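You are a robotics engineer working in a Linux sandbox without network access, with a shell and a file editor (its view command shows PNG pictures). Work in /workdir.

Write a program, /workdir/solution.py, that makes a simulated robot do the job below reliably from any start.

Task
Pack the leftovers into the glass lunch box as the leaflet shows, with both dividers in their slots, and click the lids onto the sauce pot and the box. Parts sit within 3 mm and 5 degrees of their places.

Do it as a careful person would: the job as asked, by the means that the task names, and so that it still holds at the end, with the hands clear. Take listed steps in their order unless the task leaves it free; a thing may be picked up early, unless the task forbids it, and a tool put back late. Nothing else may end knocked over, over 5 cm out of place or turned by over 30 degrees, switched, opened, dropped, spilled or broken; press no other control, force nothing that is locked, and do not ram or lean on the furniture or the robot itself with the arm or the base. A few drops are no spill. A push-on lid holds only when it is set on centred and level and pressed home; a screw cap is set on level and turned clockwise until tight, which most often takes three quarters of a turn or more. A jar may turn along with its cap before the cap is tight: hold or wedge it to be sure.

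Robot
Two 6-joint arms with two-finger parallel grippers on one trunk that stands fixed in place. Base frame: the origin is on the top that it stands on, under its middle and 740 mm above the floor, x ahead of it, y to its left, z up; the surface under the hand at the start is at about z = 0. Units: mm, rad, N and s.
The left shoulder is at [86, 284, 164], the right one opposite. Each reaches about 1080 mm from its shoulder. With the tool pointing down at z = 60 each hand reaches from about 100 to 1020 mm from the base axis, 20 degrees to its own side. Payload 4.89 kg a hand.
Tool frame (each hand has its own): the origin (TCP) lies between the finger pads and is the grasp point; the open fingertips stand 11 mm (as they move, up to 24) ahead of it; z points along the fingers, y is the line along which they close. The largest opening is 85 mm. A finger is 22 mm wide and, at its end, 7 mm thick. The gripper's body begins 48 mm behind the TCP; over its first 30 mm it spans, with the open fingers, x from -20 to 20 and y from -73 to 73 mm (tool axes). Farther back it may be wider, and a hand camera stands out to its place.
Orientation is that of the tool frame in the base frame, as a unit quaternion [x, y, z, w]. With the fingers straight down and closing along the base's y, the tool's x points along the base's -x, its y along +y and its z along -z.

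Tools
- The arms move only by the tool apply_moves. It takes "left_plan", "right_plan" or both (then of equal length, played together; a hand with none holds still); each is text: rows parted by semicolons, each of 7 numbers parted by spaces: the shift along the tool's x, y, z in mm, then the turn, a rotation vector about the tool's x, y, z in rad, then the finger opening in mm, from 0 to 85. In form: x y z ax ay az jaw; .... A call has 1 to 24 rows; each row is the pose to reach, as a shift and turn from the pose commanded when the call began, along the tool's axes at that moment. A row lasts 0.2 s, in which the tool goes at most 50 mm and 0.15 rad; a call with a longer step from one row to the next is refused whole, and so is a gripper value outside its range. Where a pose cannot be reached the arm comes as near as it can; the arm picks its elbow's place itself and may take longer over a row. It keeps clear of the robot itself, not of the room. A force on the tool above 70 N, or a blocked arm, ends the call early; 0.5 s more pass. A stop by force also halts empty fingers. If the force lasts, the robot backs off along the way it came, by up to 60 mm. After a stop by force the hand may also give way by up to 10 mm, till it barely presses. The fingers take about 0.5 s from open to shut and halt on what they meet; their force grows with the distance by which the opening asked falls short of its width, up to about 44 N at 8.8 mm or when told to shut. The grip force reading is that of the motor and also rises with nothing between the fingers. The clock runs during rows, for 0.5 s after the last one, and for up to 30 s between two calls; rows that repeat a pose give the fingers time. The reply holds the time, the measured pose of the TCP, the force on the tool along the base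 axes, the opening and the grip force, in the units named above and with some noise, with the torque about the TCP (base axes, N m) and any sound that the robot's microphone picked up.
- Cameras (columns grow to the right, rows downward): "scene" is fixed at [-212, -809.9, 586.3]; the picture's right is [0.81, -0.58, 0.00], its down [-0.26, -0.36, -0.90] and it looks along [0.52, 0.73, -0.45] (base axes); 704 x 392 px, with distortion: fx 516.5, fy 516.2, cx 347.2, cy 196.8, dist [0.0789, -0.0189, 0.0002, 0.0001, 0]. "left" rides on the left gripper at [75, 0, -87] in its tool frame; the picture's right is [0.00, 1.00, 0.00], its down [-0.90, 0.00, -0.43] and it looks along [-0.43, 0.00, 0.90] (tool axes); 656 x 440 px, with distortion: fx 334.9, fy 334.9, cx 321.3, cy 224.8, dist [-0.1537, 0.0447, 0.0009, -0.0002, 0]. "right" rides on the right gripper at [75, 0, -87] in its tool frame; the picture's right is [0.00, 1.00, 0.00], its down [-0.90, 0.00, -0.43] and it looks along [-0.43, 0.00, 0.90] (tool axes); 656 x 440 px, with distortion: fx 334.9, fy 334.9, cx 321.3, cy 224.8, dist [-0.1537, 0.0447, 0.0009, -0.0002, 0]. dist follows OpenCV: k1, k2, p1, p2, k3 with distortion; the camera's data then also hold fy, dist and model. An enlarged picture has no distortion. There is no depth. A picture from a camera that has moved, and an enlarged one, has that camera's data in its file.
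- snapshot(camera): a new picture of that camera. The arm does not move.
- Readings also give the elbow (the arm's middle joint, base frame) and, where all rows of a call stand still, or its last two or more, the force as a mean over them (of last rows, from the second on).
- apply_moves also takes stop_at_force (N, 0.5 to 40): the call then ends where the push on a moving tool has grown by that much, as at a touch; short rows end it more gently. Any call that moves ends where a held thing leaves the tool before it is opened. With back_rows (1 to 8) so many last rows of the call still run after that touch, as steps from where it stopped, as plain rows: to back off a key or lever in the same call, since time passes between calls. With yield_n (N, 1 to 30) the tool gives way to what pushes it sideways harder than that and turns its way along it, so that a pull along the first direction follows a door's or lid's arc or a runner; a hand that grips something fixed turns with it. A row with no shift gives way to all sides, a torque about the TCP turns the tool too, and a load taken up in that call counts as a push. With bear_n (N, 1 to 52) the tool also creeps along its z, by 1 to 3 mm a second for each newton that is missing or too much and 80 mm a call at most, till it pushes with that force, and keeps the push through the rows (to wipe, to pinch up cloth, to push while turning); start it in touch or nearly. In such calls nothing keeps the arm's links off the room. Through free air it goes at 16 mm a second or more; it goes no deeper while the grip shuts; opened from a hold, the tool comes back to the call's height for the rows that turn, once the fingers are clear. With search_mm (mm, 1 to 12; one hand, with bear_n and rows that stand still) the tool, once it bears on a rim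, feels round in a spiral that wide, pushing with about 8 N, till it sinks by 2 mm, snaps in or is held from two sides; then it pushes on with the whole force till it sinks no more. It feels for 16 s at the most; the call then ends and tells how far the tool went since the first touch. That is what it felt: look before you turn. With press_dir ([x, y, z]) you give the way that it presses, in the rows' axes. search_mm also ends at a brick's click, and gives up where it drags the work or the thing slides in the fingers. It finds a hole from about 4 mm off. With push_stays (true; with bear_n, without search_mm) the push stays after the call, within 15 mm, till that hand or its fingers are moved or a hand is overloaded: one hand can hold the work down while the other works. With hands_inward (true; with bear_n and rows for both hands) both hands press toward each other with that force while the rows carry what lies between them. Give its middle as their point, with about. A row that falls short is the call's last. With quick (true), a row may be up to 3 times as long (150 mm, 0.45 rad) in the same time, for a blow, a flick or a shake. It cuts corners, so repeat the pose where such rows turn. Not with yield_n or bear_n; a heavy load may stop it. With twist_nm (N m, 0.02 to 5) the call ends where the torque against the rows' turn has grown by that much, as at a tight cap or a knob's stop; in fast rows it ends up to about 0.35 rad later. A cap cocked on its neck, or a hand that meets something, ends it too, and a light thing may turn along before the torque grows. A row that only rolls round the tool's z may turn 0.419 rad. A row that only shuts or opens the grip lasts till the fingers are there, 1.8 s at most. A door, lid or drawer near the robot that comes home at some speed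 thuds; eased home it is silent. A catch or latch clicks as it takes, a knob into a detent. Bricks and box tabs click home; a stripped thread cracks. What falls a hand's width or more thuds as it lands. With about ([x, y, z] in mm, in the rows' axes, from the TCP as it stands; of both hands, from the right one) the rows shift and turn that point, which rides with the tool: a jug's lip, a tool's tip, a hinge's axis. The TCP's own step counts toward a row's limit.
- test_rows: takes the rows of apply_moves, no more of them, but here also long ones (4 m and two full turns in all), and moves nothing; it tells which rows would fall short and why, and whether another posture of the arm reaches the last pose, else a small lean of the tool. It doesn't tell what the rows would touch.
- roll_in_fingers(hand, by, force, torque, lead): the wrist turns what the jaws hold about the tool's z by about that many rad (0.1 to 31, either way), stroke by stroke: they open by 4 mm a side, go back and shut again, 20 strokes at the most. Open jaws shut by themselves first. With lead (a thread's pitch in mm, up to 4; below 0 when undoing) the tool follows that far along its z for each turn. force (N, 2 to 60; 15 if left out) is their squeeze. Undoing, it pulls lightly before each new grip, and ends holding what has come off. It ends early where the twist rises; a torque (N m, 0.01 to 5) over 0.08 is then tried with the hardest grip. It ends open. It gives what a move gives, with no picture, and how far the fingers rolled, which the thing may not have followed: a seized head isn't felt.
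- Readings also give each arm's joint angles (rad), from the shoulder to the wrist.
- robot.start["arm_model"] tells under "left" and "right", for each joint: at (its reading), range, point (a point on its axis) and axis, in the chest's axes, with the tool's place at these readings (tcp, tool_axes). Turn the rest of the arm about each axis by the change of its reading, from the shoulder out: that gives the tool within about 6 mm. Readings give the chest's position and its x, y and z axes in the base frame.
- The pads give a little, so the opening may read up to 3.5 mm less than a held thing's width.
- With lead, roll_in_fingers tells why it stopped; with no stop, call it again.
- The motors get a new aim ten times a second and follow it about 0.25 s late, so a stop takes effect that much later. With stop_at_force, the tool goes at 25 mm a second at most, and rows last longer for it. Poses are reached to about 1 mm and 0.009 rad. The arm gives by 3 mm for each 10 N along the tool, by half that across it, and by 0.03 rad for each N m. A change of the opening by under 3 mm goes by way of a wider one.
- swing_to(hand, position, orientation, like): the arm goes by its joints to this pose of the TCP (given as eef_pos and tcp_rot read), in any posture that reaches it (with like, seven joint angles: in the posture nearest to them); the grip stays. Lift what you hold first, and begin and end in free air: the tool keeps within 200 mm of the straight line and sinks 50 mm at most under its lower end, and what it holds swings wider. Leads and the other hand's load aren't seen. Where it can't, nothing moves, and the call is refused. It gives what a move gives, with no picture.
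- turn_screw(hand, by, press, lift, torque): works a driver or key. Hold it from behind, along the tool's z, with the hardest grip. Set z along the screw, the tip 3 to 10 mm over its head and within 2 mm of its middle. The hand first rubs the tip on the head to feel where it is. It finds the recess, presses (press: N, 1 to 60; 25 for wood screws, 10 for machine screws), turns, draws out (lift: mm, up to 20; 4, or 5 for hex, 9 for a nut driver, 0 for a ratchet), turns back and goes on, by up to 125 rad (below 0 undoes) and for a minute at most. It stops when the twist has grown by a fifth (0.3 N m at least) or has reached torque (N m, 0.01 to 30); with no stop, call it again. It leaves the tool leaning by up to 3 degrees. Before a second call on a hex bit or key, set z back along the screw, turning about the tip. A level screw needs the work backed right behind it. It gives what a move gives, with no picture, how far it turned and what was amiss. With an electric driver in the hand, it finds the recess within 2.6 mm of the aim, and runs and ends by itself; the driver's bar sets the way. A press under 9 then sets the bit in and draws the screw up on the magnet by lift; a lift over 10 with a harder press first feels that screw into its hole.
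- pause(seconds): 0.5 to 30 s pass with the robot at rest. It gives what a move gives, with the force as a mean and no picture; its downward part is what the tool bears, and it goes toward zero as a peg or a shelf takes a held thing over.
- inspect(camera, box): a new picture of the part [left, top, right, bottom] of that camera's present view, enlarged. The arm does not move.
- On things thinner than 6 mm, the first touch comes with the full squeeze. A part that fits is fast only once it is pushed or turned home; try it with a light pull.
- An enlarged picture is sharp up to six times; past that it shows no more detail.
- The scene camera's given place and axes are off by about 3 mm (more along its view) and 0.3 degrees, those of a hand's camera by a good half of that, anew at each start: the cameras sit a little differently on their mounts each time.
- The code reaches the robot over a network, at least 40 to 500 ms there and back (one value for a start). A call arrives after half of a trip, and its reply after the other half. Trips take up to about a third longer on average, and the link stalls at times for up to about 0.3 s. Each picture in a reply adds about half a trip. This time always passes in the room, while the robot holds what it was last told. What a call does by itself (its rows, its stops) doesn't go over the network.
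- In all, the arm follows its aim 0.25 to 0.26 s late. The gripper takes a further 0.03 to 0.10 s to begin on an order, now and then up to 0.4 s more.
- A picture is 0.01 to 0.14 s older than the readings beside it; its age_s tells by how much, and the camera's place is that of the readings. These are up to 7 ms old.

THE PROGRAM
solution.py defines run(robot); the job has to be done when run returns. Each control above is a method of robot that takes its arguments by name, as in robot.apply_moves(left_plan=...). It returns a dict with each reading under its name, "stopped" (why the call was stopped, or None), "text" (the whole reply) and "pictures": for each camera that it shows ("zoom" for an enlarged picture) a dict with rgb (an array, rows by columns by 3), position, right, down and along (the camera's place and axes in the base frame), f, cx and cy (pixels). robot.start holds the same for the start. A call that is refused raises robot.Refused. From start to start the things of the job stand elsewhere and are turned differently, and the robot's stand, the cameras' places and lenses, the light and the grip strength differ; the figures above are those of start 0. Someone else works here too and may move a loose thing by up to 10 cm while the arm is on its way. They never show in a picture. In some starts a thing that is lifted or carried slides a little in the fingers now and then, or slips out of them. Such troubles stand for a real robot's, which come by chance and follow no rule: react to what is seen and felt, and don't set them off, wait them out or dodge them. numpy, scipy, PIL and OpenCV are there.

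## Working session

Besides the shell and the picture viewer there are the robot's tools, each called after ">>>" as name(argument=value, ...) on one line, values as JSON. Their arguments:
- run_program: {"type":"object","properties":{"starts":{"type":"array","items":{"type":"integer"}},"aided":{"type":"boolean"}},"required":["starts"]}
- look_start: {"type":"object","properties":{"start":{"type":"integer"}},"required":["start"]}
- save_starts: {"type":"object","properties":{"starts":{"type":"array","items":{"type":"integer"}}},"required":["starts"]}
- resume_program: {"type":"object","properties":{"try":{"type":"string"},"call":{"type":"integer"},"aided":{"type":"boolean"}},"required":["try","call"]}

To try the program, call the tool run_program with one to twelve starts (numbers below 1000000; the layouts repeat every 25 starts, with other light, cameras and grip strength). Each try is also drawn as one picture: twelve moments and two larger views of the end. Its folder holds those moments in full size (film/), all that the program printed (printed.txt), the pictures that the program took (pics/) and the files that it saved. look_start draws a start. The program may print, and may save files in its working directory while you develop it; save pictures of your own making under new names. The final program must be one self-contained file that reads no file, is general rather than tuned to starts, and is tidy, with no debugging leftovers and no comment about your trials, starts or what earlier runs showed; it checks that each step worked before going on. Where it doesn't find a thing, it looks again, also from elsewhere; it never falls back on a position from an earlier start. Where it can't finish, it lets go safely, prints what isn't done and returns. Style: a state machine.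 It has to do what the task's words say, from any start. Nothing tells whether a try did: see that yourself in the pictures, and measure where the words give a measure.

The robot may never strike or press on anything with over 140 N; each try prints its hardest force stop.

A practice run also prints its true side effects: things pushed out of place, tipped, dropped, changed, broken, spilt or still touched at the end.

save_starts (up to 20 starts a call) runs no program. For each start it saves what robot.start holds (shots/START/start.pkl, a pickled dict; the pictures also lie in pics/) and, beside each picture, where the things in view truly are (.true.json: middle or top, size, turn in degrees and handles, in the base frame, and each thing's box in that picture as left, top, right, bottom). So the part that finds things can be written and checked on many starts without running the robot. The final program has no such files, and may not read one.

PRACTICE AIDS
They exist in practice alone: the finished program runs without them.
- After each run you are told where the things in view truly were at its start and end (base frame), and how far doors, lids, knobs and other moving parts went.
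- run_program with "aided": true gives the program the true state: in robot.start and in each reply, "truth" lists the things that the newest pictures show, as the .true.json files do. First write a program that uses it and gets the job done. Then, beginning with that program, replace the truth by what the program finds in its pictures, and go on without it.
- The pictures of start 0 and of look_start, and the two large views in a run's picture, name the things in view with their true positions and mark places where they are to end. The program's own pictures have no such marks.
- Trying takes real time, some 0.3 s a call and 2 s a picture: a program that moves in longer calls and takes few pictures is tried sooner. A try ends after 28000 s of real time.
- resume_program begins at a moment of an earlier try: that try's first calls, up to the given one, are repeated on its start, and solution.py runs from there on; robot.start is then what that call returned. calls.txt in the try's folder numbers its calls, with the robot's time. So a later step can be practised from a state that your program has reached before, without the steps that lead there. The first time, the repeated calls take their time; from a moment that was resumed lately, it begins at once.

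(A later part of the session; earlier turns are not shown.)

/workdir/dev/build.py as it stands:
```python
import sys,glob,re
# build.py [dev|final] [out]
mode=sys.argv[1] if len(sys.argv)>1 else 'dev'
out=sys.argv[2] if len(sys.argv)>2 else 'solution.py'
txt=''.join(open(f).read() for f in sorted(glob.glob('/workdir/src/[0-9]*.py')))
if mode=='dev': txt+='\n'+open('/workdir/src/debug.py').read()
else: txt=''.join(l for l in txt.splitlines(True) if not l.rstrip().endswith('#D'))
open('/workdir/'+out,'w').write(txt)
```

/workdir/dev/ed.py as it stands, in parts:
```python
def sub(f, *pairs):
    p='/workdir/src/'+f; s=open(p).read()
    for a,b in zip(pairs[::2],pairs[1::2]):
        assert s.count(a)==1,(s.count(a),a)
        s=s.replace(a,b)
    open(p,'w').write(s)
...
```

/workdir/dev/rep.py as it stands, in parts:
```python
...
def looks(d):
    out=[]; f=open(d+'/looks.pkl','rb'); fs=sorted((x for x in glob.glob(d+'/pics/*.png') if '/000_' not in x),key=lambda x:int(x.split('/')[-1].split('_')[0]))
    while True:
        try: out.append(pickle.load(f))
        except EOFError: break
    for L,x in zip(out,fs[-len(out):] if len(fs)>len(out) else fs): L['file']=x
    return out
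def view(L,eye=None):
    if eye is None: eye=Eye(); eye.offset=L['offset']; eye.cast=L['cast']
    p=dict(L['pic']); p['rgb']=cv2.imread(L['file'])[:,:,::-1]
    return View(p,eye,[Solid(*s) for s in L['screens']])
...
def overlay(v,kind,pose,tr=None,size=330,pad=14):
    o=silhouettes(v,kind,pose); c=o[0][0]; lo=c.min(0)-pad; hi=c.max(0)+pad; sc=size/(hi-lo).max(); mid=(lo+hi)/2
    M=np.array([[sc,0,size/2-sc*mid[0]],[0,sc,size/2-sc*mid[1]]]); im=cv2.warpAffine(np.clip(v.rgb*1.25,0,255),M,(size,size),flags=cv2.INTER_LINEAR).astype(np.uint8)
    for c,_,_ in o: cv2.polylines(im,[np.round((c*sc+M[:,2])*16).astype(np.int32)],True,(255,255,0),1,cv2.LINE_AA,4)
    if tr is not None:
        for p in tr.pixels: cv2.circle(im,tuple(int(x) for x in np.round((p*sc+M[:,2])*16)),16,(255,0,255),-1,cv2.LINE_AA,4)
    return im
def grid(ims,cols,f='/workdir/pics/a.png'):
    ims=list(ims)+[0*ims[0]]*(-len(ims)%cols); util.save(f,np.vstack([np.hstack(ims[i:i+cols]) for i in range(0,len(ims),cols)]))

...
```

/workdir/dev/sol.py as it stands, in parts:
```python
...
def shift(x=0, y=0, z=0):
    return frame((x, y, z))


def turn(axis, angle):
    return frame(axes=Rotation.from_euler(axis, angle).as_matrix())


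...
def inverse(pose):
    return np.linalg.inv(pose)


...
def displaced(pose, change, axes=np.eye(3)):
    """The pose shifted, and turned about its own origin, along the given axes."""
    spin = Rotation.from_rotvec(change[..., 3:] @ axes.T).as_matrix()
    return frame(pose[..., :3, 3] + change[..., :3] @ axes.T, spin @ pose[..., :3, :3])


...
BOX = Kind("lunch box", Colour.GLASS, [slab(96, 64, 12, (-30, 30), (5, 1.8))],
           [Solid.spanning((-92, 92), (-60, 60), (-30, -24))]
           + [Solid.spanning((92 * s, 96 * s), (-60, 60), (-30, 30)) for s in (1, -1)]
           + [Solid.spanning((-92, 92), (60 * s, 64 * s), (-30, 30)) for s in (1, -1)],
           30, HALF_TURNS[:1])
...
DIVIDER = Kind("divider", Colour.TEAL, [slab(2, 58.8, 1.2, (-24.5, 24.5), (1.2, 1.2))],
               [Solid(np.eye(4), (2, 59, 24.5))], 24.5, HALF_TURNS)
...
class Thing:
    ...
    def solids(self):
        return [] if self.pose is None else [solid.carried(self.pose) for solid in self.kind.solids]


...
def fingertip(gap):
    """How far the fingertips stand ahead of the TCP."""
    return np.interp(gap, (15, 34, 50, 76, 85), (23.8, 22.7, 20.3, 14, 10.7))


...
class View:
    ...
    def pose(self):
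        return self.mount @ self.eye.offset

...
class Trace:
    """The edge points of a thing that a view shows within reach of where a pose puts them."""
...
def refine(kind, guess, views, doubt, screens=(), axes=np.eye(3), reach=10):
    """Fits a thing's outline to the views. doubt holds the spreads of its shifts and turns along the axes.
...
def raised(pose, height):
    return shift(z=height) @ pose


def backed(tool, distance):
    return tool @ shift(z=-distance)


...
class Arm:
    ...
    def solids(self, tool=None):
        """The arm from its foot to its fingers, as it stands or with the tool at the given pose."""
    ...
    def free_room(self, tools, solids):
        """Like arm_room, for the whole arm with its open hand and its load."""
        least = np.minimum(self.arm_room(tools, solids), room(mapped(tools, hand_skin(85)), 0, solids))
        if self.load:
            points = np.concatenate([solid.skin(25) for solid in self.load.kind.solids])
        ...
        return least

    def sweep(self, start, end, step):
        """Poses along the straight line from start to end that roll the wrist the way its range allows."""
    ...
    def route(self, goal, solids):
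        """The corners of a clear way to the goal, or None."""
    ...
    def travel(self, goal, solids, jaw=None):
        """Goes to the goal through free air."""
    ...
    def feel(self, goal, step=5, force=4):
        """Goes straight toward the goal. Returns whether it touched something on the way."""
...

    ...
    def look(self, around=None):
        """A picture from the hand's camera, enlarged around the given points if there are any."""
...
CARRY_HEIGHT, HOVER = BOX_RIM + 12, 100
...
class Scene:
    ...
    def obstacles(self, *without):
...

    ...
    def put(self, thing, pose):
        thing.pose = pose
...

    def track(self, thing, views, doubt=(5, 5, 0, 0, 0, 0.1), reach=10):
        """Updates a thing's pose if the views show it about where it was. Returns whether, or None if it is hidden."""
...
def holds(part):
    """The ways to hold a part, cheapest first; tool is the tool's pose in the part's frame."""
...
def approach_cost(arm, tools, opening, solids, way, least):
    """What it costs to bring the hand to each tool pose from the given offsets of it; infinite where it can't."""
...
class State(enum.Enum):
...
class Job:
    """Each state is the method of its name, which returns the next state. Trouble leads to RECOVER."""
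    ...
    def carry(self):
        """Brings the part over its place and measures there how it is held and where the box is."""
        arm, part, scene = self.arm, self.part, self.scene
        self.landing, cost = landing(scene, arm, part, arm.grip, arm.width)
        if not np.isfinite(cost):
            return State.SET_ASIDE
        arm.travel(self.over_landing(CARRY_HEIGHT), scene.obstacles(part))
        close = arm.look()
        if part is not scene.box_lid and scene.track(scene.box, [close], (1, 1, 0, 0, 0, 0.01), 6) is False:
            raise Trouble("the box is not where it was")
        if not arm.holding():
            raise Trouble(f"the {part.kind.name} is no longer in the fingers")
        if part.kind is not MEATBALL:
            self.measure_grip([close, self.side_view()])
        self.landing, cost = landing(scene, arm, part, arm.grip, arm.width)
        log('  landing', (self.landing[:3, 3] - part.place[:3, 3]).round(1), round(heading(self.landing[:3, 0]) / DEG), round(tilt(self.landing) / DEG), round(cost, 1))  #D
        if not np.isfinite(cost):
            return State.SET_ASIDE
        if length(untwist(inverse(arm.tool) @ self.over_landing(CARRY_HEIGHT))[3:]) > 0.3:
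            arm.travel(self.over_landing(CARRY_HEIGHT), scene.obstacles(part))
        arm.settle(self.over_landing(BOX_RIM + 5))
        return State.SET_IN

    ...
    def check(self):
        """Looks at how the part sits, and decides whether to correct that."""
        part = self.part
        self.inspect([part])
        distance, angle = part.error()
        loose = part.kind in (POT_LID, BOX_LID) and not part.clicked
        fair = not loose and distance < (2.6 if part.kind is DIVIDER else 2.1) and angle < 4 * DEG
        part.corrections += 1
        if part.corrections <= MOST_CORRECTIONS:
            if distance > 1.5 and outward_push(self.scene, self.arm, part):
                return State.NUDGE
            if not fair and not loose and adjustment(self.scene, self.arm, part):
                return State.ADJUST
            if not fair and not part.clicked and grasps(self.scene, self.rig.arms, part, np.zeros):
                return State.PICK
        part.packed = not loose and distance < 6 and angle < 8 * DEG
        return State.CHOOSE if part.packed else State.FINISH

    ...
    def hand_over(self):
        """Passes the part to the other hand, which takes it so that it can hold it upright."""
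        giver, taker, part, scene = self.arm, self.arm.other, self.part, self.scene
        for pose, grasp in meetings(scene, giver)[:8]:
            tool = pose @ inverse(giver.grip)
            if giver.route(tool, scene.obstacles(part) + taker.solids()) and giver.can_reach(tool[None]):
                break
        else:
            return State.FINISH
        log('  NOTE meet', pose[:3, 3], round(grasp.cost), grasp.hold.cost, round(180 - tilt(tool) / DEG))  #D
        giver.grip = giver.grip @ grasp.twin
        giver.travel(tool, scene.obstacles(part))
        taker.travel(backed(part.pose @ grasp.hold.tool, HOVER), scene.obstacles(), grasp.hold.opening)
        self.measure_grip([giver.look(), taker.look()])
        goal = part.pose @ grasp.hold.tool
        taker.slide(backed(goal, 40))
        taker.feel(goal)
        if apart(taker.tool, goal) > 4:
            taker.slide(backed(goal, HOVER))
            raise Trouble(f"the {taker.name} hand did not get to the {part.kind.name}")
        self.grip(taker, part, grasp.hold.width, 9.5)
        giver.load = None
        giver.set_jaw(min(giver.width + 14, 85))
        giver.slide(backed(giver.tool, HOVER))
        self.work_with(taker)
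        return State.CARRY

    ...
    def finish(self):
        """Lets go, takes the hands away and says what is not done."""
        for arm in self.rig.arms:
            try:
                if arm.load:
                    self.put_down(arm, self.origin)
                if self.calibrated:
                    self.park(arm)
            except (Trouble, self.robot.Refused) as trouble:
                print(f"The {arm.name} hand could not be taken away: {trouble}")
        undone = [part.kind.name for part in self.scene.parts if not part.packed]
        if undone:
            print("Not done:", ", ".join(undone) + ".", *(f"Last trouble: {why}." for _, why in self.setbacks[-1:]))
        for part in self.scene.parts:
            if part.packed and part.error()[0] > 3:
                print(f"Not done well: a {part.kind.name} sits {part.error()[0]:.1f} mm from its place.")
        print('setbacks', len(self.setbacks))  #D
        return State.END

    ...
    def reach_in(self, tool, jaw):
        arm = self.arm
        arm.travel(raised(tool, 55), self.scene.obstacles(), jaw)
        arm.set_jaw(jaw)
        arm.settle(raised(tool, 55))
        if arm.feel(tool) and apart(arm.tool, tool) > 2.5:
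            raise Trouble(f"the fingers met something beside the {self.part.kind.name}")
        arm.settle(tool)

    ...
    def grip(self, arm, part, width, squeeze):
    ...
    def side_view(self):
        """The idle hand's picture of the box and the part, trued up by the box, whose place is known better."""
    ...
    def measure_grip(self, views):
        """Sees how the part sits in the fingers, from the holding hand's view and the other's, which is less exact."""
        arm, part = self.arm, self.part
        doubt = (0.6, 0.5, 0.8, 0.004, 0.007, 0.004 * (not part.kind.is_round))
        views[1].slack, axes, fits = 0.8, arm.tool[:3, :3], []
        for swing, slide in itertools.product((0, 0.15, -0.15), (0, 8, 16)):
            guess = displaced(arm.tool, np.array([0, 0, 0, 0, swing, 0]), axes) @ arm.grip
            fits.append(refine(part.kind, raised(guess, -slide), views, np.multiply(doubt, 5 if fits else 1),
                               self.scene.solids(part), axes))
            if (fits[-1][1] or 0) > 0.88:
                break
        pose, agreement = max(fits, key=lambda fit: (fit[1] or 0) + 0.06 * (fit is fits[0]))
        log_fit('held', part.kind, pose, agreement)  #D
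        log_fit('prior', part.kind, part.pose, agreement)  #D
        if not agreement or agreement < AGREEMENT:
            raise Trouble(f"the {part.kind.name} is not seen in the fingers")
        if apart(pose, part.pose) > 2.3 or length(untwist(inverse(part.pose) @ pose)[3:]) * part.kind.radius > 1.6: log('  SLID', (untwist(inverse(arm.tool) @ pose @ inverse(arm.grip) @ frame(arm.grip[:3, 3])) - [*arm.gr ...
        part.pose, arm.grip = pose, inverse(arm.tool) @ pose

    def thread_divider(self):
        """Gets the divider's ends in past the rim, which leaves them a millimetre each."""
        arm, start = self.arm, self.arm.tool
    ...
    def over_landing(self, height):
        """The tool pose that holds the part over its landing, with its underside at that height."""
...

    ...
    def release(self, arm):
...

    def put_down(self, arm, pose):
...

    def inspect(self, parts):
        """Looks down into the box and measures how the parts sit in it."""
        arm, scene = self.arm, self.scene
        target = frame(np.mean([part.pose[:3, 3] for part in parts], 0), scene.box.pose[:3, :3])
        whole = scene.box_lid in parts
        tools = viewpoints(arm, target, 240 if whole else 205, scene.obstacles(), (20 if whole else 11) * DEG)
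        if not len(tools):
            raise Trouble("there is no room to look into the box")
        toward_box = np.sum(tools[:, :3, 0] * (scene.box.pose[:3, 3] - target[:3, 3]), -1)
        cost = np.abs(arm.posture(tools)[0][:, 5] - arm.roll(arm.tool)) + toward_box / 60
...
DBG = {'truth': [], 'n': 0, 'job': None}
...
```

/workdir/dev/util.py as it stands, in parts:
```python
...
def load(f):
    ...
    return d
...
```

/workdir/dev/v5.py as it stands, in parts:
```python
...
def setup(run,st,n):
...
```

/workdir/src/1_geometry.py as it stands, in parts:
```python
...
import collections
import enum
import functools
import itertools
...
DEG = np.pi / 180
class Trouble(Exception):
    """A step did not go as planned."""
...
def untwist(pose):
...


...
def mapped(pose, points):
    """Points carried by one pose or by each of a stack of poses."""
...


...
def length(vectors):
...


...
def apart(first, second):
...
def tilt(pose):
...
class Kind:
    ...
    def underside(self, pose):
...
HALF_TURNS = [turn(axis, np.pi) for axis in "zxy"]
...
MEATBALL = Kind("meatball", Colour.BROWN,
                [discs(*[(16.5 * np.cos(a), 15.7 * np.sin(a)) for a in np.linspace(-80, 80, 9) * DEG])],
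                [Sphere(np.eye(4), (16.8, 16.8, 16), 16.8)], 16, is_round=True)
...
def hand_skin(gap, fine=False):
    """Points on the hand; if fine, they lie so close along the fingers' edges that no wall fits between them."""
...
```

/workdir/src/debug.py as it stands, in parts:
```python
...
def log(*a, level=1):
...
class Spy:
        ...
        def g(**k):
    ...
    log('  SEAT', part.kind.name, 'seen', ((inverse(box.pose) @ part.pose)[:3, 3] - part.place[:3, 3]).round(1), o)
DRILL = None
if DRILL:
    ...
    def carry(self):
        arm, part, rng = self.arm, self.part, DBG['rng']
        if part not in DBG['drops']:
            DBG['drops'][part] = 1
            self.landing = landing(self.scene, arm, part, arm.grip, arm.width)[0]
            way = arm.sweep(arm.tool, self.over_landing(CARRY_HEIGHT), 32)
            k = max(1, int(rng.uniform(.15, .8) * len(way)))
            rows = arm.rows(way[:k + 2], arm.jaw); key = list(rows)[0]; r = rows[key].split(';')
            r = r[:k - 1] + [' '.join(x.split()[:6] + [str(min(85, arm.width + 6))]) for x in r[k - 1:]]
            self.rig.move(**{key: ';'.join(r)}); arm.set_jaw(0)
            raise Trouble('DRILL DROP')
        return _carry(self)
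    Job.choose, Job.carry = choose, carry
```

```bash
cd /workdir; cat dev/v9.py; cat dev/v5.py; cat dev/rep.py; cat dev/ed.py; cat dev/sum.py; cat dev/lg.sh
```

```text
from v5 import *
S.LEVEL=1
for st,n,k in ((14,53,4),(27,369,12)):
    rig,sc=setup('017',st,n); A,B=[L for L in looks(f'/workdir/runs/017_start{st}') if L['n']>=n][:2]
    j=Job.__new__(Job); j.scene=sc; j.part=sc.things[k]; j.arm=a=rig.arms[A['arm']=='right']; put(a,A['tool']); a.grip=inverse(a.tool)@j.part.pose
    va,b=view(A),view(B); seen,q=refine(BOX,sc.box.pose,[b],(5,5,0,0,0,0),sc.solids(sc.box)); b.mount=sc.box.pose@inverse(seen)@b.mount
    DBG['truth']=A['truth']; t=time.time(); j.measure_grip([va,b]); print(time.time()-t)
S.LEVEL=0
rig,sc=setup('017',14,40)
for p,pose in ((sc.dividers[0],shift(380,-120,2)@turn('z',.5)@STANCES[1]),(sc.pot_lid,shift(380,-120,5.5)@HALF_TURNS[1]),(sc.pot,shift(380,-120,21)@STANCES[1]),(sc.cornbread,shift(380,-120,20)@STANCES[1])):
    old=p.pose; p.pose=pose; p.fallen=True; t=time.time(); g=grasps(sc,rig.arms,p,np.zeros)
    if not g: print(p.kind.name,'none'); p.pose=old; continue
    g=g[0]; a=g.arm; p.pose=p.pose@g.twin; T=p.pose@g.hold.tool; put(a,raised(T,70)); a.load,a.grip=p,inverse(g.hold.tool); rig.reading[a.name+'_finger_gap']=g.hold.width
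    f=free_spot(sc,a); m=meetings(sc,a)
    print(p.kind.name,a.name,round(g.cost),'tilt',round(180-tilt(T)/DEG),'spot',f is not None,'meet',len(m),m and (m[0][0][:3,3],round(m[0][1].cost),m[0][1].hold.cost,round(180-tilt(m[0][0]@g.hold.tool)/DEG)),round(time.time()-t,1))
    a.load=None; p.pose=old; put(a,a.post)
from rep import *
S.LEVEL=0
def setup(run,st,n):
    class R: start=pickle.load(open(f'/workdir/shots/{st%25}/start.pkl','rb'))
    rig=Rig(R); sc=Scene(); L=[L for L in looks(f'/workdir/runs/{run}_start{st}') if L['n']>=n][0]
    for t,(name,pose) in zip(sc.things,L['things']): t.pose=pose
    for a in rig.arms:
        T=a.post=watch_post(sc,a); put(a,T)
    return rig,sc
def put(a,T): a.rig.reading[a.name+'_eef_pos']=T[:3,3]; a.rig.reading[a.name+'_tcp_rot']=Rotation.from_matrix(T[:3,:3]).as_quat()
if __name__=='__main__':
    for st,n in ((7,216),(6,240)):
        rig,sc=setup('016',st,n); p=sc.cornbread; t=time.time()
        g=grasps(sc,rig.arms,p,np.zeros)[0]; a=g.arm; p.pose=p.pose@g.twin; put(a,raised(p.pose@g.hold.tool,70)); a.load,a.grip=p,inverse(g.hold.tool)
        p.pose=free_spot(sc,a); a.load=None; h=grasps(sc,rig.arms,p,np.zeros)[0]; print(st,a.name,round(g.cost),p.pose[:2,3],h.arm.name,round(h.cost),time.time()-t)
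    p=sc.meatballs[2]
    for b in sc.meatballs[:2]: b.pose=sc.box.pose@b.place
    for e in [(0,3),(3,0),(-3,0),(2.5,-2.5),(.8,4),(5,1),(-8,0)]:
        p.seat=shift(*e)@p.place; p.pose=sc.box.pose@p.seat; t=time.time(); r=adjustment(sc,rig.arms[1],p)
        if r: s=inverse(sc.box.pose)@r[1]; print(e,r[0][1:],(s[:2,3]-p.place[:2,3]).round(1),round(heading(s[:3,0])/DEG),round(time.time()-t,1))
        else: print(e,None)
    for p in (sc.cornbread,sc.pot):
        p.seat=shift(2,2)@p.place@turn('z',.06); p.pose=sc.box.pose@p.seat; t=time.time(); r=adjustment(sc,rig.arms[1],p);s=inverse(sc.box.pose)@r[1]; print(r[0][1:],(s[:2,3]-p.place[:2,3]).round(1),round(heading(s[:3,0])/DEG),round(time.time()-t,1))
import sys,glob,json,time,pickle; sys.path.insert(0,'/workdir/dev')
import util, sol as S
from sol import *
KINDS={k.name:k for k in (BOX,BOX_LID,DIVIDER,CORNBREAD,MEATBALL,POT,POT_LID,BLOCK,PLATE,LEAFLET)}
def looks(d):
    out=[]; f=open(d+'/looks.pkl','rb'); fs=sorted((x for x in glob.glob(d+'/pics/*.png') if '/000_' not in x),key=lambda x:int(x.split('/')[-1].split('_')[0]))
    while True:
        try: out.append(pickle.load(f))
        except EOFError: break
    for L,x in zip(out,fs[-len(out):] if len(fs)>len(out) else fs): L['file']=x
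    return out
def view(L,eye=None):
    if eye is None: eye=Eye(); eye.offset=L['offset']; eye.cast=L['cast']
    p=dict(L['pic']); p['rgb']=cv2.imread(L['file'])[:,:,::-1]
    return View(p,eye,[Solid(*s) for s in L['screens']])
def truth_things(Ls):
    T={}
    for L in Ls:
        for t in L['truth']: T[t['name'],tuple(t['centre'])]=t
    inv={v:k for k,v in TRUE_NAMES.items()}; out=[]
    for t in T.values():
        k=KINDS.get(inv.get(t['name'],t['name']))
        if k is None: continue
        th=Thing(k); th.pose=frame(t['centre'])@turn('z',(t['yaw']+90*(k is LEAFLET))*DEG)
        if k is LEAFLET: th.pose[2,3]=0
        elif k.rest%1: th.pose[2,3]-=.5
        out.append(th)
    return out
def overlay(v,kind,pose,tr=None,size=330,pad=14):
    o=silhouettes(v,kind,pose); c=o[0][0]; lo=c.min(0)-pad; hi=c.max(0)+pad; sc=size/(hi-lo).max(); mid=(lo+hi)/2
    M=np.array([[sc,0,size/2-sc*mid[0]],[0,sc,size/2-sc*mid[1]]]); im=cv2.warpAffine(np.clip(v.rgb*1.25,0,255),M,(size,size),flags=cv2.INTER_LINEAR).astype(np.uint8)
    for c,_,_ in o: cv2.polylines(im,[np.round((c*sc+M[:,2])*16).astype(np.int32)],True,(255,255,0),1,cv2.LINE_AA,4)
    if tr is not None:
        for p in tr.pixels: cv2.circle(im,tuple(int(x) for x in np.round((p*sc+M[:,2])*16)),16,(255,0,255),-1,cv2.LINE_AA,4)
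    return im
def grid(ims,cols,f='/workdir/pics/a.png'):
    ims=list(ims)+[0*ims[0]]*(-len(ims)%cols); util.save(f,np.vstack([np.hstack(ims[i:i+cols]) for i in range(0,len(ims),cols)]))

def things_of(L):
    th=[]
    for name,pose in L['things']:
        t=Thing(KINDS[name]); t.pose=pose; th.append(t)
    return th
def sub(f, *pairs):
    p='/workdir/src/'+f; s=open(p).read()
    for a,b in zip(pairs[::2],pairs[1::2]):
        assert s.count(a)==1,(s.count(a),a)
        s=s.replace(a,b)
    open(p,'w').write(s)
def between(f,a,b,new):
    p='/workdir/src/'+f; s=open(p).read()
    assert s.count(a)==1,(s.count(a),a)
    i=s.index(a); j=s.index(b,i+1)
    open(p,'w').write(s[:i]+new+s[j:])
import sys,glob,re
# sum.py RUN : one compact block a start
for d in sorted(glob.glob(f'/workdir/runs/{sys.argv[1]}_*'),key=lambda d:int(re.findall(r'\d+',d)[-1])):
    L=open(d+'/log.txt').read().split('\n'); out=[]; seats=[]
    for l in L:
        w=l.split()
        if len(w)<2: continue
        if w[1] in('TROUBLE','SLID','RIM','NOTE'): out.append(re.sub(r'stopped in row.*held thing left.*','LEFT TOOL',' '.join(w))[:150].replace('TROUBLE ','').replace('the ',''))
        if w[1]=='STATE' and w[2] in('SET_ASIDE','HAND_OVER','STUDY'): out.append(' '.join(w[:1]+w[2:-1]))
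        if w[1]=='mv' and 'thud' in l: out.append(w[0]+' thud')
        if w[1]=='SEAT':
            v=[[float(x) for x in g.split()] for g in re.findall(r'\[([^\]]*)\]',l)]
            if w[2]!='meatball' or 'NUDGE' not in L[L.index(l)+1]: seats.append(w[2][0]+'/'.join('%.1f'%((a[0]**2+a[1]**2)**.5) for a in v))
    print('##',d.split('/')[-1],L[-2].split()[0],' '.join(seats)); 
    o=[]
    for x in out:
        if o and o[-1][0].split()[1:]==x.split()[1:]: o[-1][1]+=1
        else: o.append([x,1])
    if o: print('    ','; '.join(x+(f' x{n}' if n>1 else '') for x,n in o))
#!/bin/bash
# lg.sh RUN START from to [width]
grep -v -E " cand | plate | wall |fit survey| test " /workdir/runs/$1_start$2/log.txt -h --include=log.txt | awk -v a=$3 -v b=$4 '$1>=a && $1<=b' | sed -E 's/stopped in row ([0-9]+) \((left|right) hand\): the force on the tool changed.*/TOUCH \1/; s/stop_at_force/saf/; s/truetilt/tt/; s/, / /g' | cut -c1-${5:-130}
```

```bash
cd /workdir; bash dev/lg.sh 017 14 40 66 200; cat > dev/w1.py <<'EOF'
from v5 import *
S.LEVEL=1
st,n,k=14,53,4
rig,sc=setup('017',st,n); A,B=[L for L in looks(f'/workdir/runs/017_start{st}') if L['n']>=n][:2]
j=Job.__new__(Job); j.scene=sc; j.part=sc.things[k]; j.arm=a=rig.arms[A['arm']=='right']; put(a,A['tool']); a.grip=inverse(a.tool)@j.part.pose
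va,b=view(A),view(B); seen,q=refine(BOX,sc.box.pose,[b],(5,5,0,0,0,0),sc.solids(sc.box)); b.mount=sc.box.pose@inverse(seen)@b.mount
DBG['truth']=A['truth']; p0=j.part.pose; j.measure_grip([va,b])
print([t for t in A['truth'] if t['name']=='divider'])
ims=[]
for p in (p0,j.part.pose):
  for v in (va,b): ims.append(overlay(v,DIVIDER,p,Trace(v,DIVIDER,p,4,sc.solids(j.part)),size=480,pad=40))
grid(ims,2)
EOF
python3 dev/build.py dev dev/sol.py; cd dev; python3 w1.py
```

```text
 40 mv l 104.1 16 [288.8 299.7 158.1] F [0.5 -0.2 -0.4] g 20.2 0.1
 41 fit track divider [287.8 239.1 30.5] tilt 0.0 q 0.97 ERR [-1.2 0.1 -0.5] y0.4 tt 0
 42 mv l 107.1 6 [286.6 238.6 94.8] F [0.3 0.8 0.6] g 20.2 0.1
 43 fit track divider [288.2 239.3 30.5] tilt 0.0 q 0.98 ERR [-0.8 0.3 -0.5] y0.4 tt 0
 44 mv l 109.4 2 [288.7 239.4 96.8] F [-0.5 0.1 -0.5] g 20.2 0.0
 45 mv l 110.8 2 [288.6 239.6 95.4] F [-0.5 -0.1 -0.4] g 20.2 0.0
 46 mv l 112.1 2 [288.3 239.1 96.2] F [0.4 0.4 0.4] g 20.2 0.2
 47 mv l 114.7 8 [288.4 240.0 58.7] F [0.6 1.0 -0.1] g 20.2 0.0 saf=4
 48 mv l 116.1 2 [287.7 239.1 57.6] F [0.0 -1.1 0.3] g 20.2 0.1
 49 mv l 117.8 3 [287.8 239.0 57.8] F [0.1 -0.5 0.9] g 4.3 18.7
 50 mv l 119.8 5 [288.6 238.5 82.4] F [-0.7 1.1 0.7] g 4.3 18.3
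 51 mv l 121.6 4 [288.0 239.7 122.9] F [-0.1 0.1 0.0] g 4.3 18.6
 51 STATE CARRY divider 121.6
 52 mv l 123.8 6 [346.5 120.0 125.0] F [0.3 0.8 -1.5] g 4.6 18.6
 53 fit track lunch box [349.7 88.2 30. ] tilt 0.0 q 1.0 ERR [-1.3 0.2 0. ] y0.5 tt 0
 54 fit held divider [346.7 119.4 90.9] tilt 0.1 q 0.73 ERR [-0.3 -4.6 7.9] y0.5 tt 11
 54 fit prior divider [346.9 120.1 97.7] tilt 0.1 q 0.73 ERR [-0.1 -3.9 14.7] y0.4 tt 11
 54 SLID [ 0.235 -0.715 6.753 -0. 0.001 -0.001]
 54 landing [0. 0. 0.] 0 0 0.0
 55 mv l 127.0 2 [349.7 118.6 123.1] F [0.1 -0.2 -0.4] g 4.6 18.7
 56 mv l 128.3 2 [348.8 118.9 122.8] F [0.0 -0.6 -0.3] g 4.6 18.5
 57 mv l 129.7 2 [349.4 120.0 124.0] F [0.5 0.0 -0.1] g 4.6 19.1
 58 mv l 131.1 2 [349.4 120.0 124.0] F [-0.2 -0.1 -0.3] g 4.6 18.1
 58 STATE SET_IN divider 131.1
 59 mv l 133.2 6 [350.0 119.7 112.0] F [-0.3 0.4 0.6] g 4.6 18.6 saf=4
 60 mv l 136.2 9 [349.9 120.7 72.8] F [-0.6 2.5 0.8] g 4.6 18.8 saf=9 TOUCH 9
 60 touch at [-0.1 1. 8.2]
 60 TROUBLE the divider met something on its way in
 60 STATE RECOVER divider 136.2
 61 mv l 138.3 6 [349.3 120.0 130.4] F [0.0 -0.1 -0.2] g 4.6 18.3
 63 STATE CARRY divider 138.3
 64 mv l 141.5 2 [349.4 114.4 129.9] F [-0.3 0.0 -0.6] g 4.6 18.9
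 65 fit track lunch box [350.8 81.7 30. ] tilt 0.0 q 1.0 ERR [-1.2 0.7 0. ] y0.4 tt 0
 66 fit held divider [350. 114. 95.9] tilt 0.5 q 0.74 ERR [-1. -6. 7.9] y-0.2 tt 14
 66 fit prior divider [350. 113.9 95.8] tilt 0.5 q 0.74 ERR [-1. -6.1 7.8] y-0.2 tt 14
 66 landing [0. 0. 0.] 0 0 0.0
  fit held divider [346.8 119.4  90.8] tilt 0.1 q 0.72 ERR [-0.2 -4.6  7.8] y0.4 truetilt 11
  fit prior divider [346.9 120.1  97.7] tilt 0.1 q 0.72 ERR [-0.1 -3.9 14.7] y0.4 truetilt 11
  SLID [ 0.177 -0.704  6.945 -0.     0.001 -0.001]
[{'name': 'divider', 'centre': [290.0, 287.0, 31.0], 'size': [4.0, 118.0, 49.0], 'yaw': -91.0, 'tilt': 0, 'foot_top_z': [6.0, 55.0]}, {'name': 'divider', 'centre': [347.0, 124.0, 83.0], 'size': [4.0, 118.0, 49.0], 'yaw': -89.0, 'tilt': 11, 'foot_top_z': [57.0, 109.0]}]
```

View /workdir/pics/a.png

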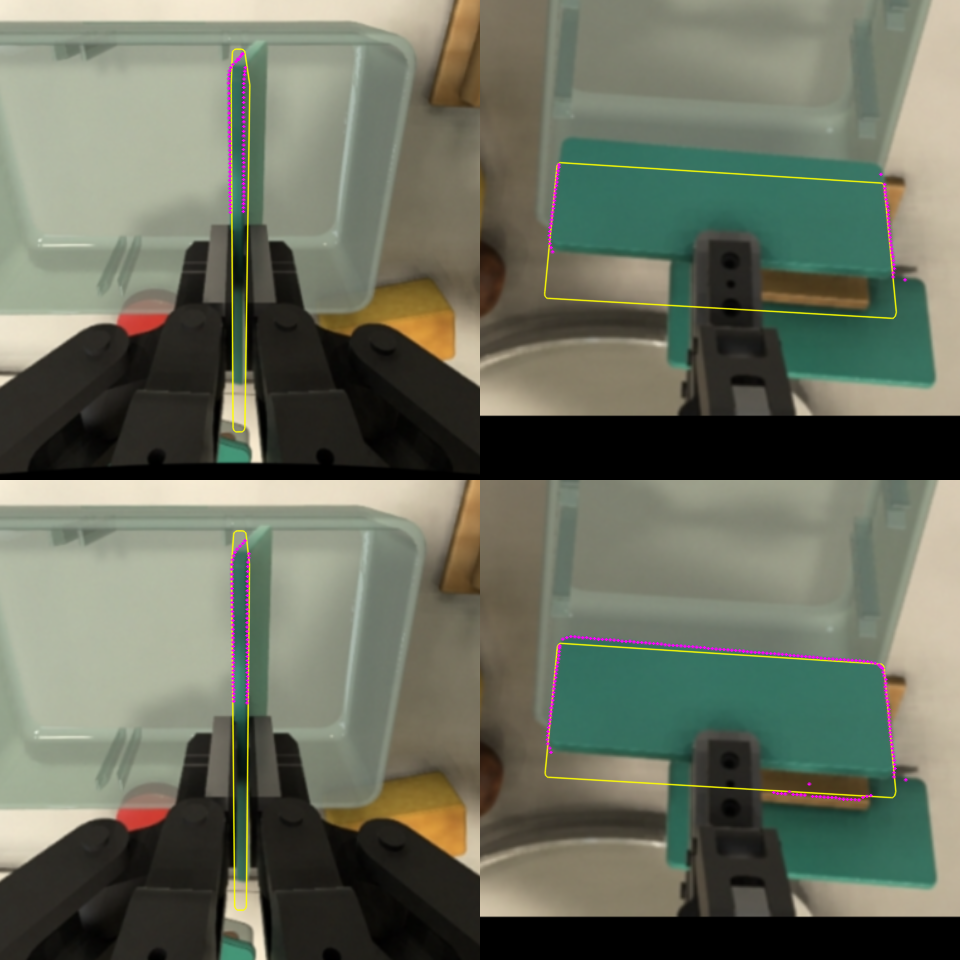

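```bash
cd /workdir; cat runs/017_*/log.txt runs/016_*/log.txt | grep "fit held" | sed -E 's/.*fit held ([a-z ]+) \[.* q ([0-9.a-zA-Z]+).*/\1:\2/' | sort | awk -F: '{a[$1]=a[$1]" "$2} END{for(k in a) print k, a[k]}'
cd dev; cat > e4.py <<'EOF'
from ed import *
sub('5_job.py',
'''        for swing, slide in itertools.product((0, 0.15, -0.15), (0, 8, 16)):
            guess = displaced(arm.tool, np.array([0, 0, 0, 0, swing, 0]), axes) @ arm.grip
''','''        tips = arm.tool @ shift(z=fingertip(arm.gap) - 5)
        for (axis, swing), slide in itertools.product(zip("yyyxx", (0, 0.15, -0.15, 0.2, -0.2)), (0, 8, 16)):
            guess = tips @ turn(axis, swing) @ inverse(tips) @ raised(part.pose, -slide)
''',
'''            fits.append(refine(part.kind, raised(guess, -slide), views, np.multiply(doubt, 5 if fits else 1),
                               self.scene.solids(part), axes))''',
'''            fits.append(refine(part.kind, guess, views, np.multiply(doubt, 5 if fits else 1), self.scene.solids(part),
                               axes))''')
EOF
python3 e4.py; cd ..; python3 dev/build.py dev dev/sol.py; cd dev; python3 v9.py
```

```text
divider  0.73 0.74 0.74 0.84 0.88 0.89 0.89 0.9 0.91 0.92 0.92 0.92 0.93 0.93 0.93 0.94 0.94 0.94 0.95 0.95 0.95 0.95 0.96 0.97 0.97 0.97 0.97 0.97 0.97 0.98 0.98 0.98 0.98 0.98 0.99 0.99 0.99 0.99 0.99 0.99 0.99 0.99 1.0 1.0 1.0 1.0 1.0 1.0 1.0
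box lid  0.24 0.25 0.26 0.26 0.27 0.27 0.28 0.29 0.97 0.98 0.98 0.99 0.99 0.99 0.99 1.0 1.0 1.0 1.0 1.0 1.0 1.0 1.0
sauce pot  0.93 0.94 0.95 0.96 0.97 0.97 0.97 0.97 0.98 0.99 1.0 1.0 1.0 1.0 1.0 1.0 1.0 1.0 1.0 1.0
pot lid  0.48 0.48 0.49 0.49 0.5 0.5 0.5 0.5 0.5 0.51 0.51 0.51 0.51 0.51 0.51 0.52 0.53 0.54 0.54 0.54 0.54 0.55 0.55 0.56 0.56 0.56 0.56 0.56 0.57 0.57 0.57 0.58 0.59 0.76 0.77 0.81 0.93 0.94 0.95 0.95 0.95 0.95 0.96 0.96 0.96 0.97 0.97 0.98 0.98
cornbread  0.95 0.96 0.97 0.98 0.98 0.98 0.98 0.99 0.99 0.99 0.99 1.0 1.0 1.0 1.0 1.0 1.0 1.0 1.0 1.0 1.0
  fit held divider [346.  124.   82.5] tilt 10.9 q 0.99 ERR [-1.   0.  -0.5] y0.5 truetilt 11
  fit prior divider [346.9 120.1  97.7] tilt 0.1 q 0.99 ERR [-0.1 -3.9 14.7] y0.4 truetilt 11
  SLID [ 0.879  3.931 15.154 -0.191  0.028 -0.003]
1.690783977508545
  fit held box lid [ 362.9 -158.4   90.4] tilt 11.0 q 0.88 ERR [-1.1 -0.4  0.4] y0.6 truetilt 10
  fit prior box lid [ 364.  -160.2   92.5] tilt 1.1 q 0.88 ERR [ 0.  -2.2  2.5] y0.4 truetilt 10
  SLID [-2.257  0.998  1.549  0.019 -0.187 -0.002]
1.022665023803711
divider right 377 tilt 0 spot False meet 80 (array([440.,  80., 150.]), 47, 25.0, 45) 4.8
pot lid none
sauce pot right 273 tilt 36 spot True meet 0 [] 1.8
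cornbread right 252 tilt 45 spot True meet 28 (array([300., -80., 150.]), 125, 20.0, 68) 2.6
```

```bash
cd /workdir/dev; cat > w2.py <<'EOF'
from v5 import *
rig,sc=setup('017',14,40)
print(rig.arms[0].limits.round(2))
p=sc.pot_lid; p.pose=shift(380,-120,5.5)@HALF_TURNS[1]; p.fallen=True
for h in holds(p):
    T=p.pose@h.tool
    if T[2,2]<-.1: print(h.cost,h.opening,round(180-tilt(T)/DEG),mapped(T,hand_skin(h.opening,True))[:,2].min().round(1),mapped(T,hand_skin(h.width,True))[:,2].min().round(1),[np.isfinite(approach_cost(a,p.pose@p.kind.twins@h.tool,h.opening,sc.obstacles(p),[],-.5)).sum() for a in rig.arms])
for t in sc.things: print(t.kind.name,t.pose[:3,3].round())
EOF
python3 w2.py
```

```text
[[-2.97  2.97]
 [-1.66  1.95]
 [ 0.03  2.86]
 [-1.15  4.76]
 [-2.97  2.97]
 [-3.05  3.05]]
67.5 66 45 -5.0 -7.7 [np.int64(0), np.int64(0)]
67.5 66 45 -5.0 -7.7 [np.int64(0), np.int64(0)]
97.5 56 45 -6.7 -7.7 [np.int64(0), np.int64(0)]
97.5 56 45 -6.7 -7.7 [np.int64(0), np.int64(0)]
leaflet [626.  85.   0.]
plate [358. 440.  10.]
drying block [287. 264.  12.]
lunch box [350.  88.  30.]
divider [288. 239.  30.]
divider [289. 287.  30.]
meatball [438. 298.  16.]
meatball [516. 397.  16.]
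meatball [450. 551.  16.]
cornbread [462. 214.  17.]
sauce pot [186. 126.  18.]
pot lid [ 380. -120.    6.]
box lid [ 169. -153.   20.]
```

```bash
cd /workdir/dev; sed -i 's/edge=-6/edge=6/' ../src/4_scene.py; cd ..; python3 dev/build.py dev dev/sol.py; cd dev; python3 w2.py | sed -n 7,10p; python3 v9.py | tail -4; ls ../runs/0*/ | head -30; grep -l "pot lid.*truetilt 1[0-9][0-9]" ../runs/*/log.txt; grep -il "flip" ../runs/*/printed.txt
```

```text
67.5 66 45 3.5 0.8 [np.int64(33), np.int64(29)]
67.5 66 45 3.5 0.8 [np.int64(16), np.int64(15)]
97.5 56 45 1.8 0.8 [np.int64(33), np.int64(29)]
97.5 56 45 1.8 0.8 [np.int64(16), np.int64(15)]
  fit prior box lid [ 364.  -160.2   92.5] tilt 1.1 q 0.88 ERR [ 0.  -2.2  2.5] y0.4 truetilt 10
  SLID [-2.257  0.998  1.549  0.019 -0.187 -0.002]
1.0860099792480469
divider right 377 tilt 0 spot False meet 80 (array([440.,  80., 150.]), 47, 25.0, 45) 5.2
../runs/002_start1/:
pics

../runs/004_start1/:
calls.txt
film
film.png
pics
printed.txt
solution.py

../runs/005_start1/:
calls.txt
film
film.png
pics
printed.txt
solution.py

../runs/006_start1/:
calls.txt
film
film.png
pics
printed.txt
solution.py

../runs/007_start1/:
calls.txt
filmTraceback (most recent call last):
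  File "/workdir/dev/v9.py", line 11, in <module>
    old=p.pose; p.pose=pose; p.fallen=True; t=time.time(); g=grasps(sc,rig.arms,p,np.zeros)
                                                             ~~~~~~^^^^^^^^^^^^^^^^^^^^^^^^
  File "/workdir/dev/sol.py", line 1228, in grasps
    direct = landing(scene, arm, part, inverse(hold.tool), hold.width)[1] if with_landing else 0
             ~~~~~~~^^^^^^^^^^^^^^^^^^^^^^^^^^^^^^^^^^^^^^^^^^^^^^^^^^
  File "/workdir/dev/sol.py", line 1195, in landing
    place = shift(*scene.pot.seat[:2, 3], place[2, 3])
                   ~~~~~~~~~~~~~~^^^^^^^
TypeError: 'NoneType' object is not subscriptable
```

```bash
cd /workdir/dev; cat > e5.py <<'EOF'
from ed import *
sub('5_job.py',
'''        if part.kind is not MEATBALL:
            self.measure_grip([close, self.side_view()])
''','''        if part.kind is not MEATBALL and self.measure_grip([close, self.side_view()]) > 3:
            return State.CARRY
''',
'''        """Sees how the part sits in the fingers, from the holding hand's view and the other's, which is less exact."""
''','''        """Sees how the part sits in the fingers, from the holding hand's view and the other's, which is less exact.

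        Returns how far it has slid.
        """
''',
'''        if apart(pose, part.pose) > 2.3 or length(untwist(inverse(part.pose) @ pose)[3:]) * part.kind.radius > 1.6: log(''',
'''        slid = length(mapped(pose - part.pose, part.kind.hulls[0])).max()
        if slid > 3: log(''',
'''        part.pose, arm.grip = pose, inverse(arm.tool) @ pose

''','''        part.pose, arm.grip = pose, inverse(arm.tool) @ pose
        return slid

''',
'''        arm = self.arm
        if not self.scene.track(part, [arm.look()], np.multiply(spread, (1, 1, 0, 0, 0, 0.02))):
''','''        arm = self.arm
        seen = self.scene.track(part, [arm.look()], np.multiply(spread, (1, 1, 0, 0, 0, 0.02)))
        if seen is False or seen is None and not part.fallen:
''',
'''        part.corrections += 1
''','''        part.fallen, part.corrections = False, part.corrections + 1
''',
'''        taker.feel(goal)
        if apart(taker.tool, goal) > 4:
            taker.slide(backed(goal, HOVER))
            raise Trouble(f"the {taker.name} hand did not get to the {part.kind.name}")
        self.grip(taker, part, grasp.hold.width, 9.5)
        giver.load = None
''','''        try:
            if taker.feel(goal) and apart(taker.tool, goal) > 4:
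                raise Trouble(f"the {taker.name} hand did not get to the {part.kind.name}")
            self.grip(taker, part, grasp.hold.width, 9.5)
        except Trouble:
            taker.slide(backed(goal, HOVER))
            raise
        giver.load = self.origin = None
''',
'''                    self.put_down(arm, self.origin)
''','''                    self.let_go(arm)
''',
'''    def inspect(self, parts):
''','''    def let_go(self, arm):
        """Sets the load down where it came from, or failing that, on what is below it."""
        with contextlib.suppress(Trouble):
            if self.origin is not None:
                self.put_down(arm, self.origin)
        if arm.load:
            arm.feel(raised(arm.tool, -3 - arm.load.kind.underside(arm.load.pose)), 3, 3)
            self.release(arm)

    def inspect(self, parts):
''')
sub('1_geometry.py','import enum\n','import contextlib\nimport enum\n')
sub('debug.py','DRILL = None','DRILL = [6, 7]',
'''            way = arm.sweep(arm.tool, self.over_landing(CARRY_HEIGHT), 32)
''','''            way = arm.sweep(arm.tool, self.over_landing(CARRY_HEIGHT), 32)
            for pitch in np.array([80, 65, 50, 35]) * DEG * (part.kind is not MEATBALL):
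                mid = way[int(rng.uniform(.1, .6) * len(way))]
                sol = self.scene.obstacles(part)
                goals = [raised(mid, 30) @ turn('z', yaw) @ turn('x' if part.kind is DIVIDER else 'y', pitch * s) for s in (1, -1) for yaw in (0, 1.5, -1.5, 3)]
                goals = [g for g in goals if arm.free_room(g[None], sol + arm.other.solids())[0] > 20 and arm.route(g, sol + arm.other.solids())]
                if goals and pitch:
                    arm.travel(goals[0], sol); way = np.stack([arm.tool] * 4); break
''')
EOF
python3 e5.py; cd ..; python3 dev/build.py dev; python3 dev/build.py dev dev/sol.py; cp runs/017_start14/solution.py old/sol_017.py
```

```text
(no output)
```

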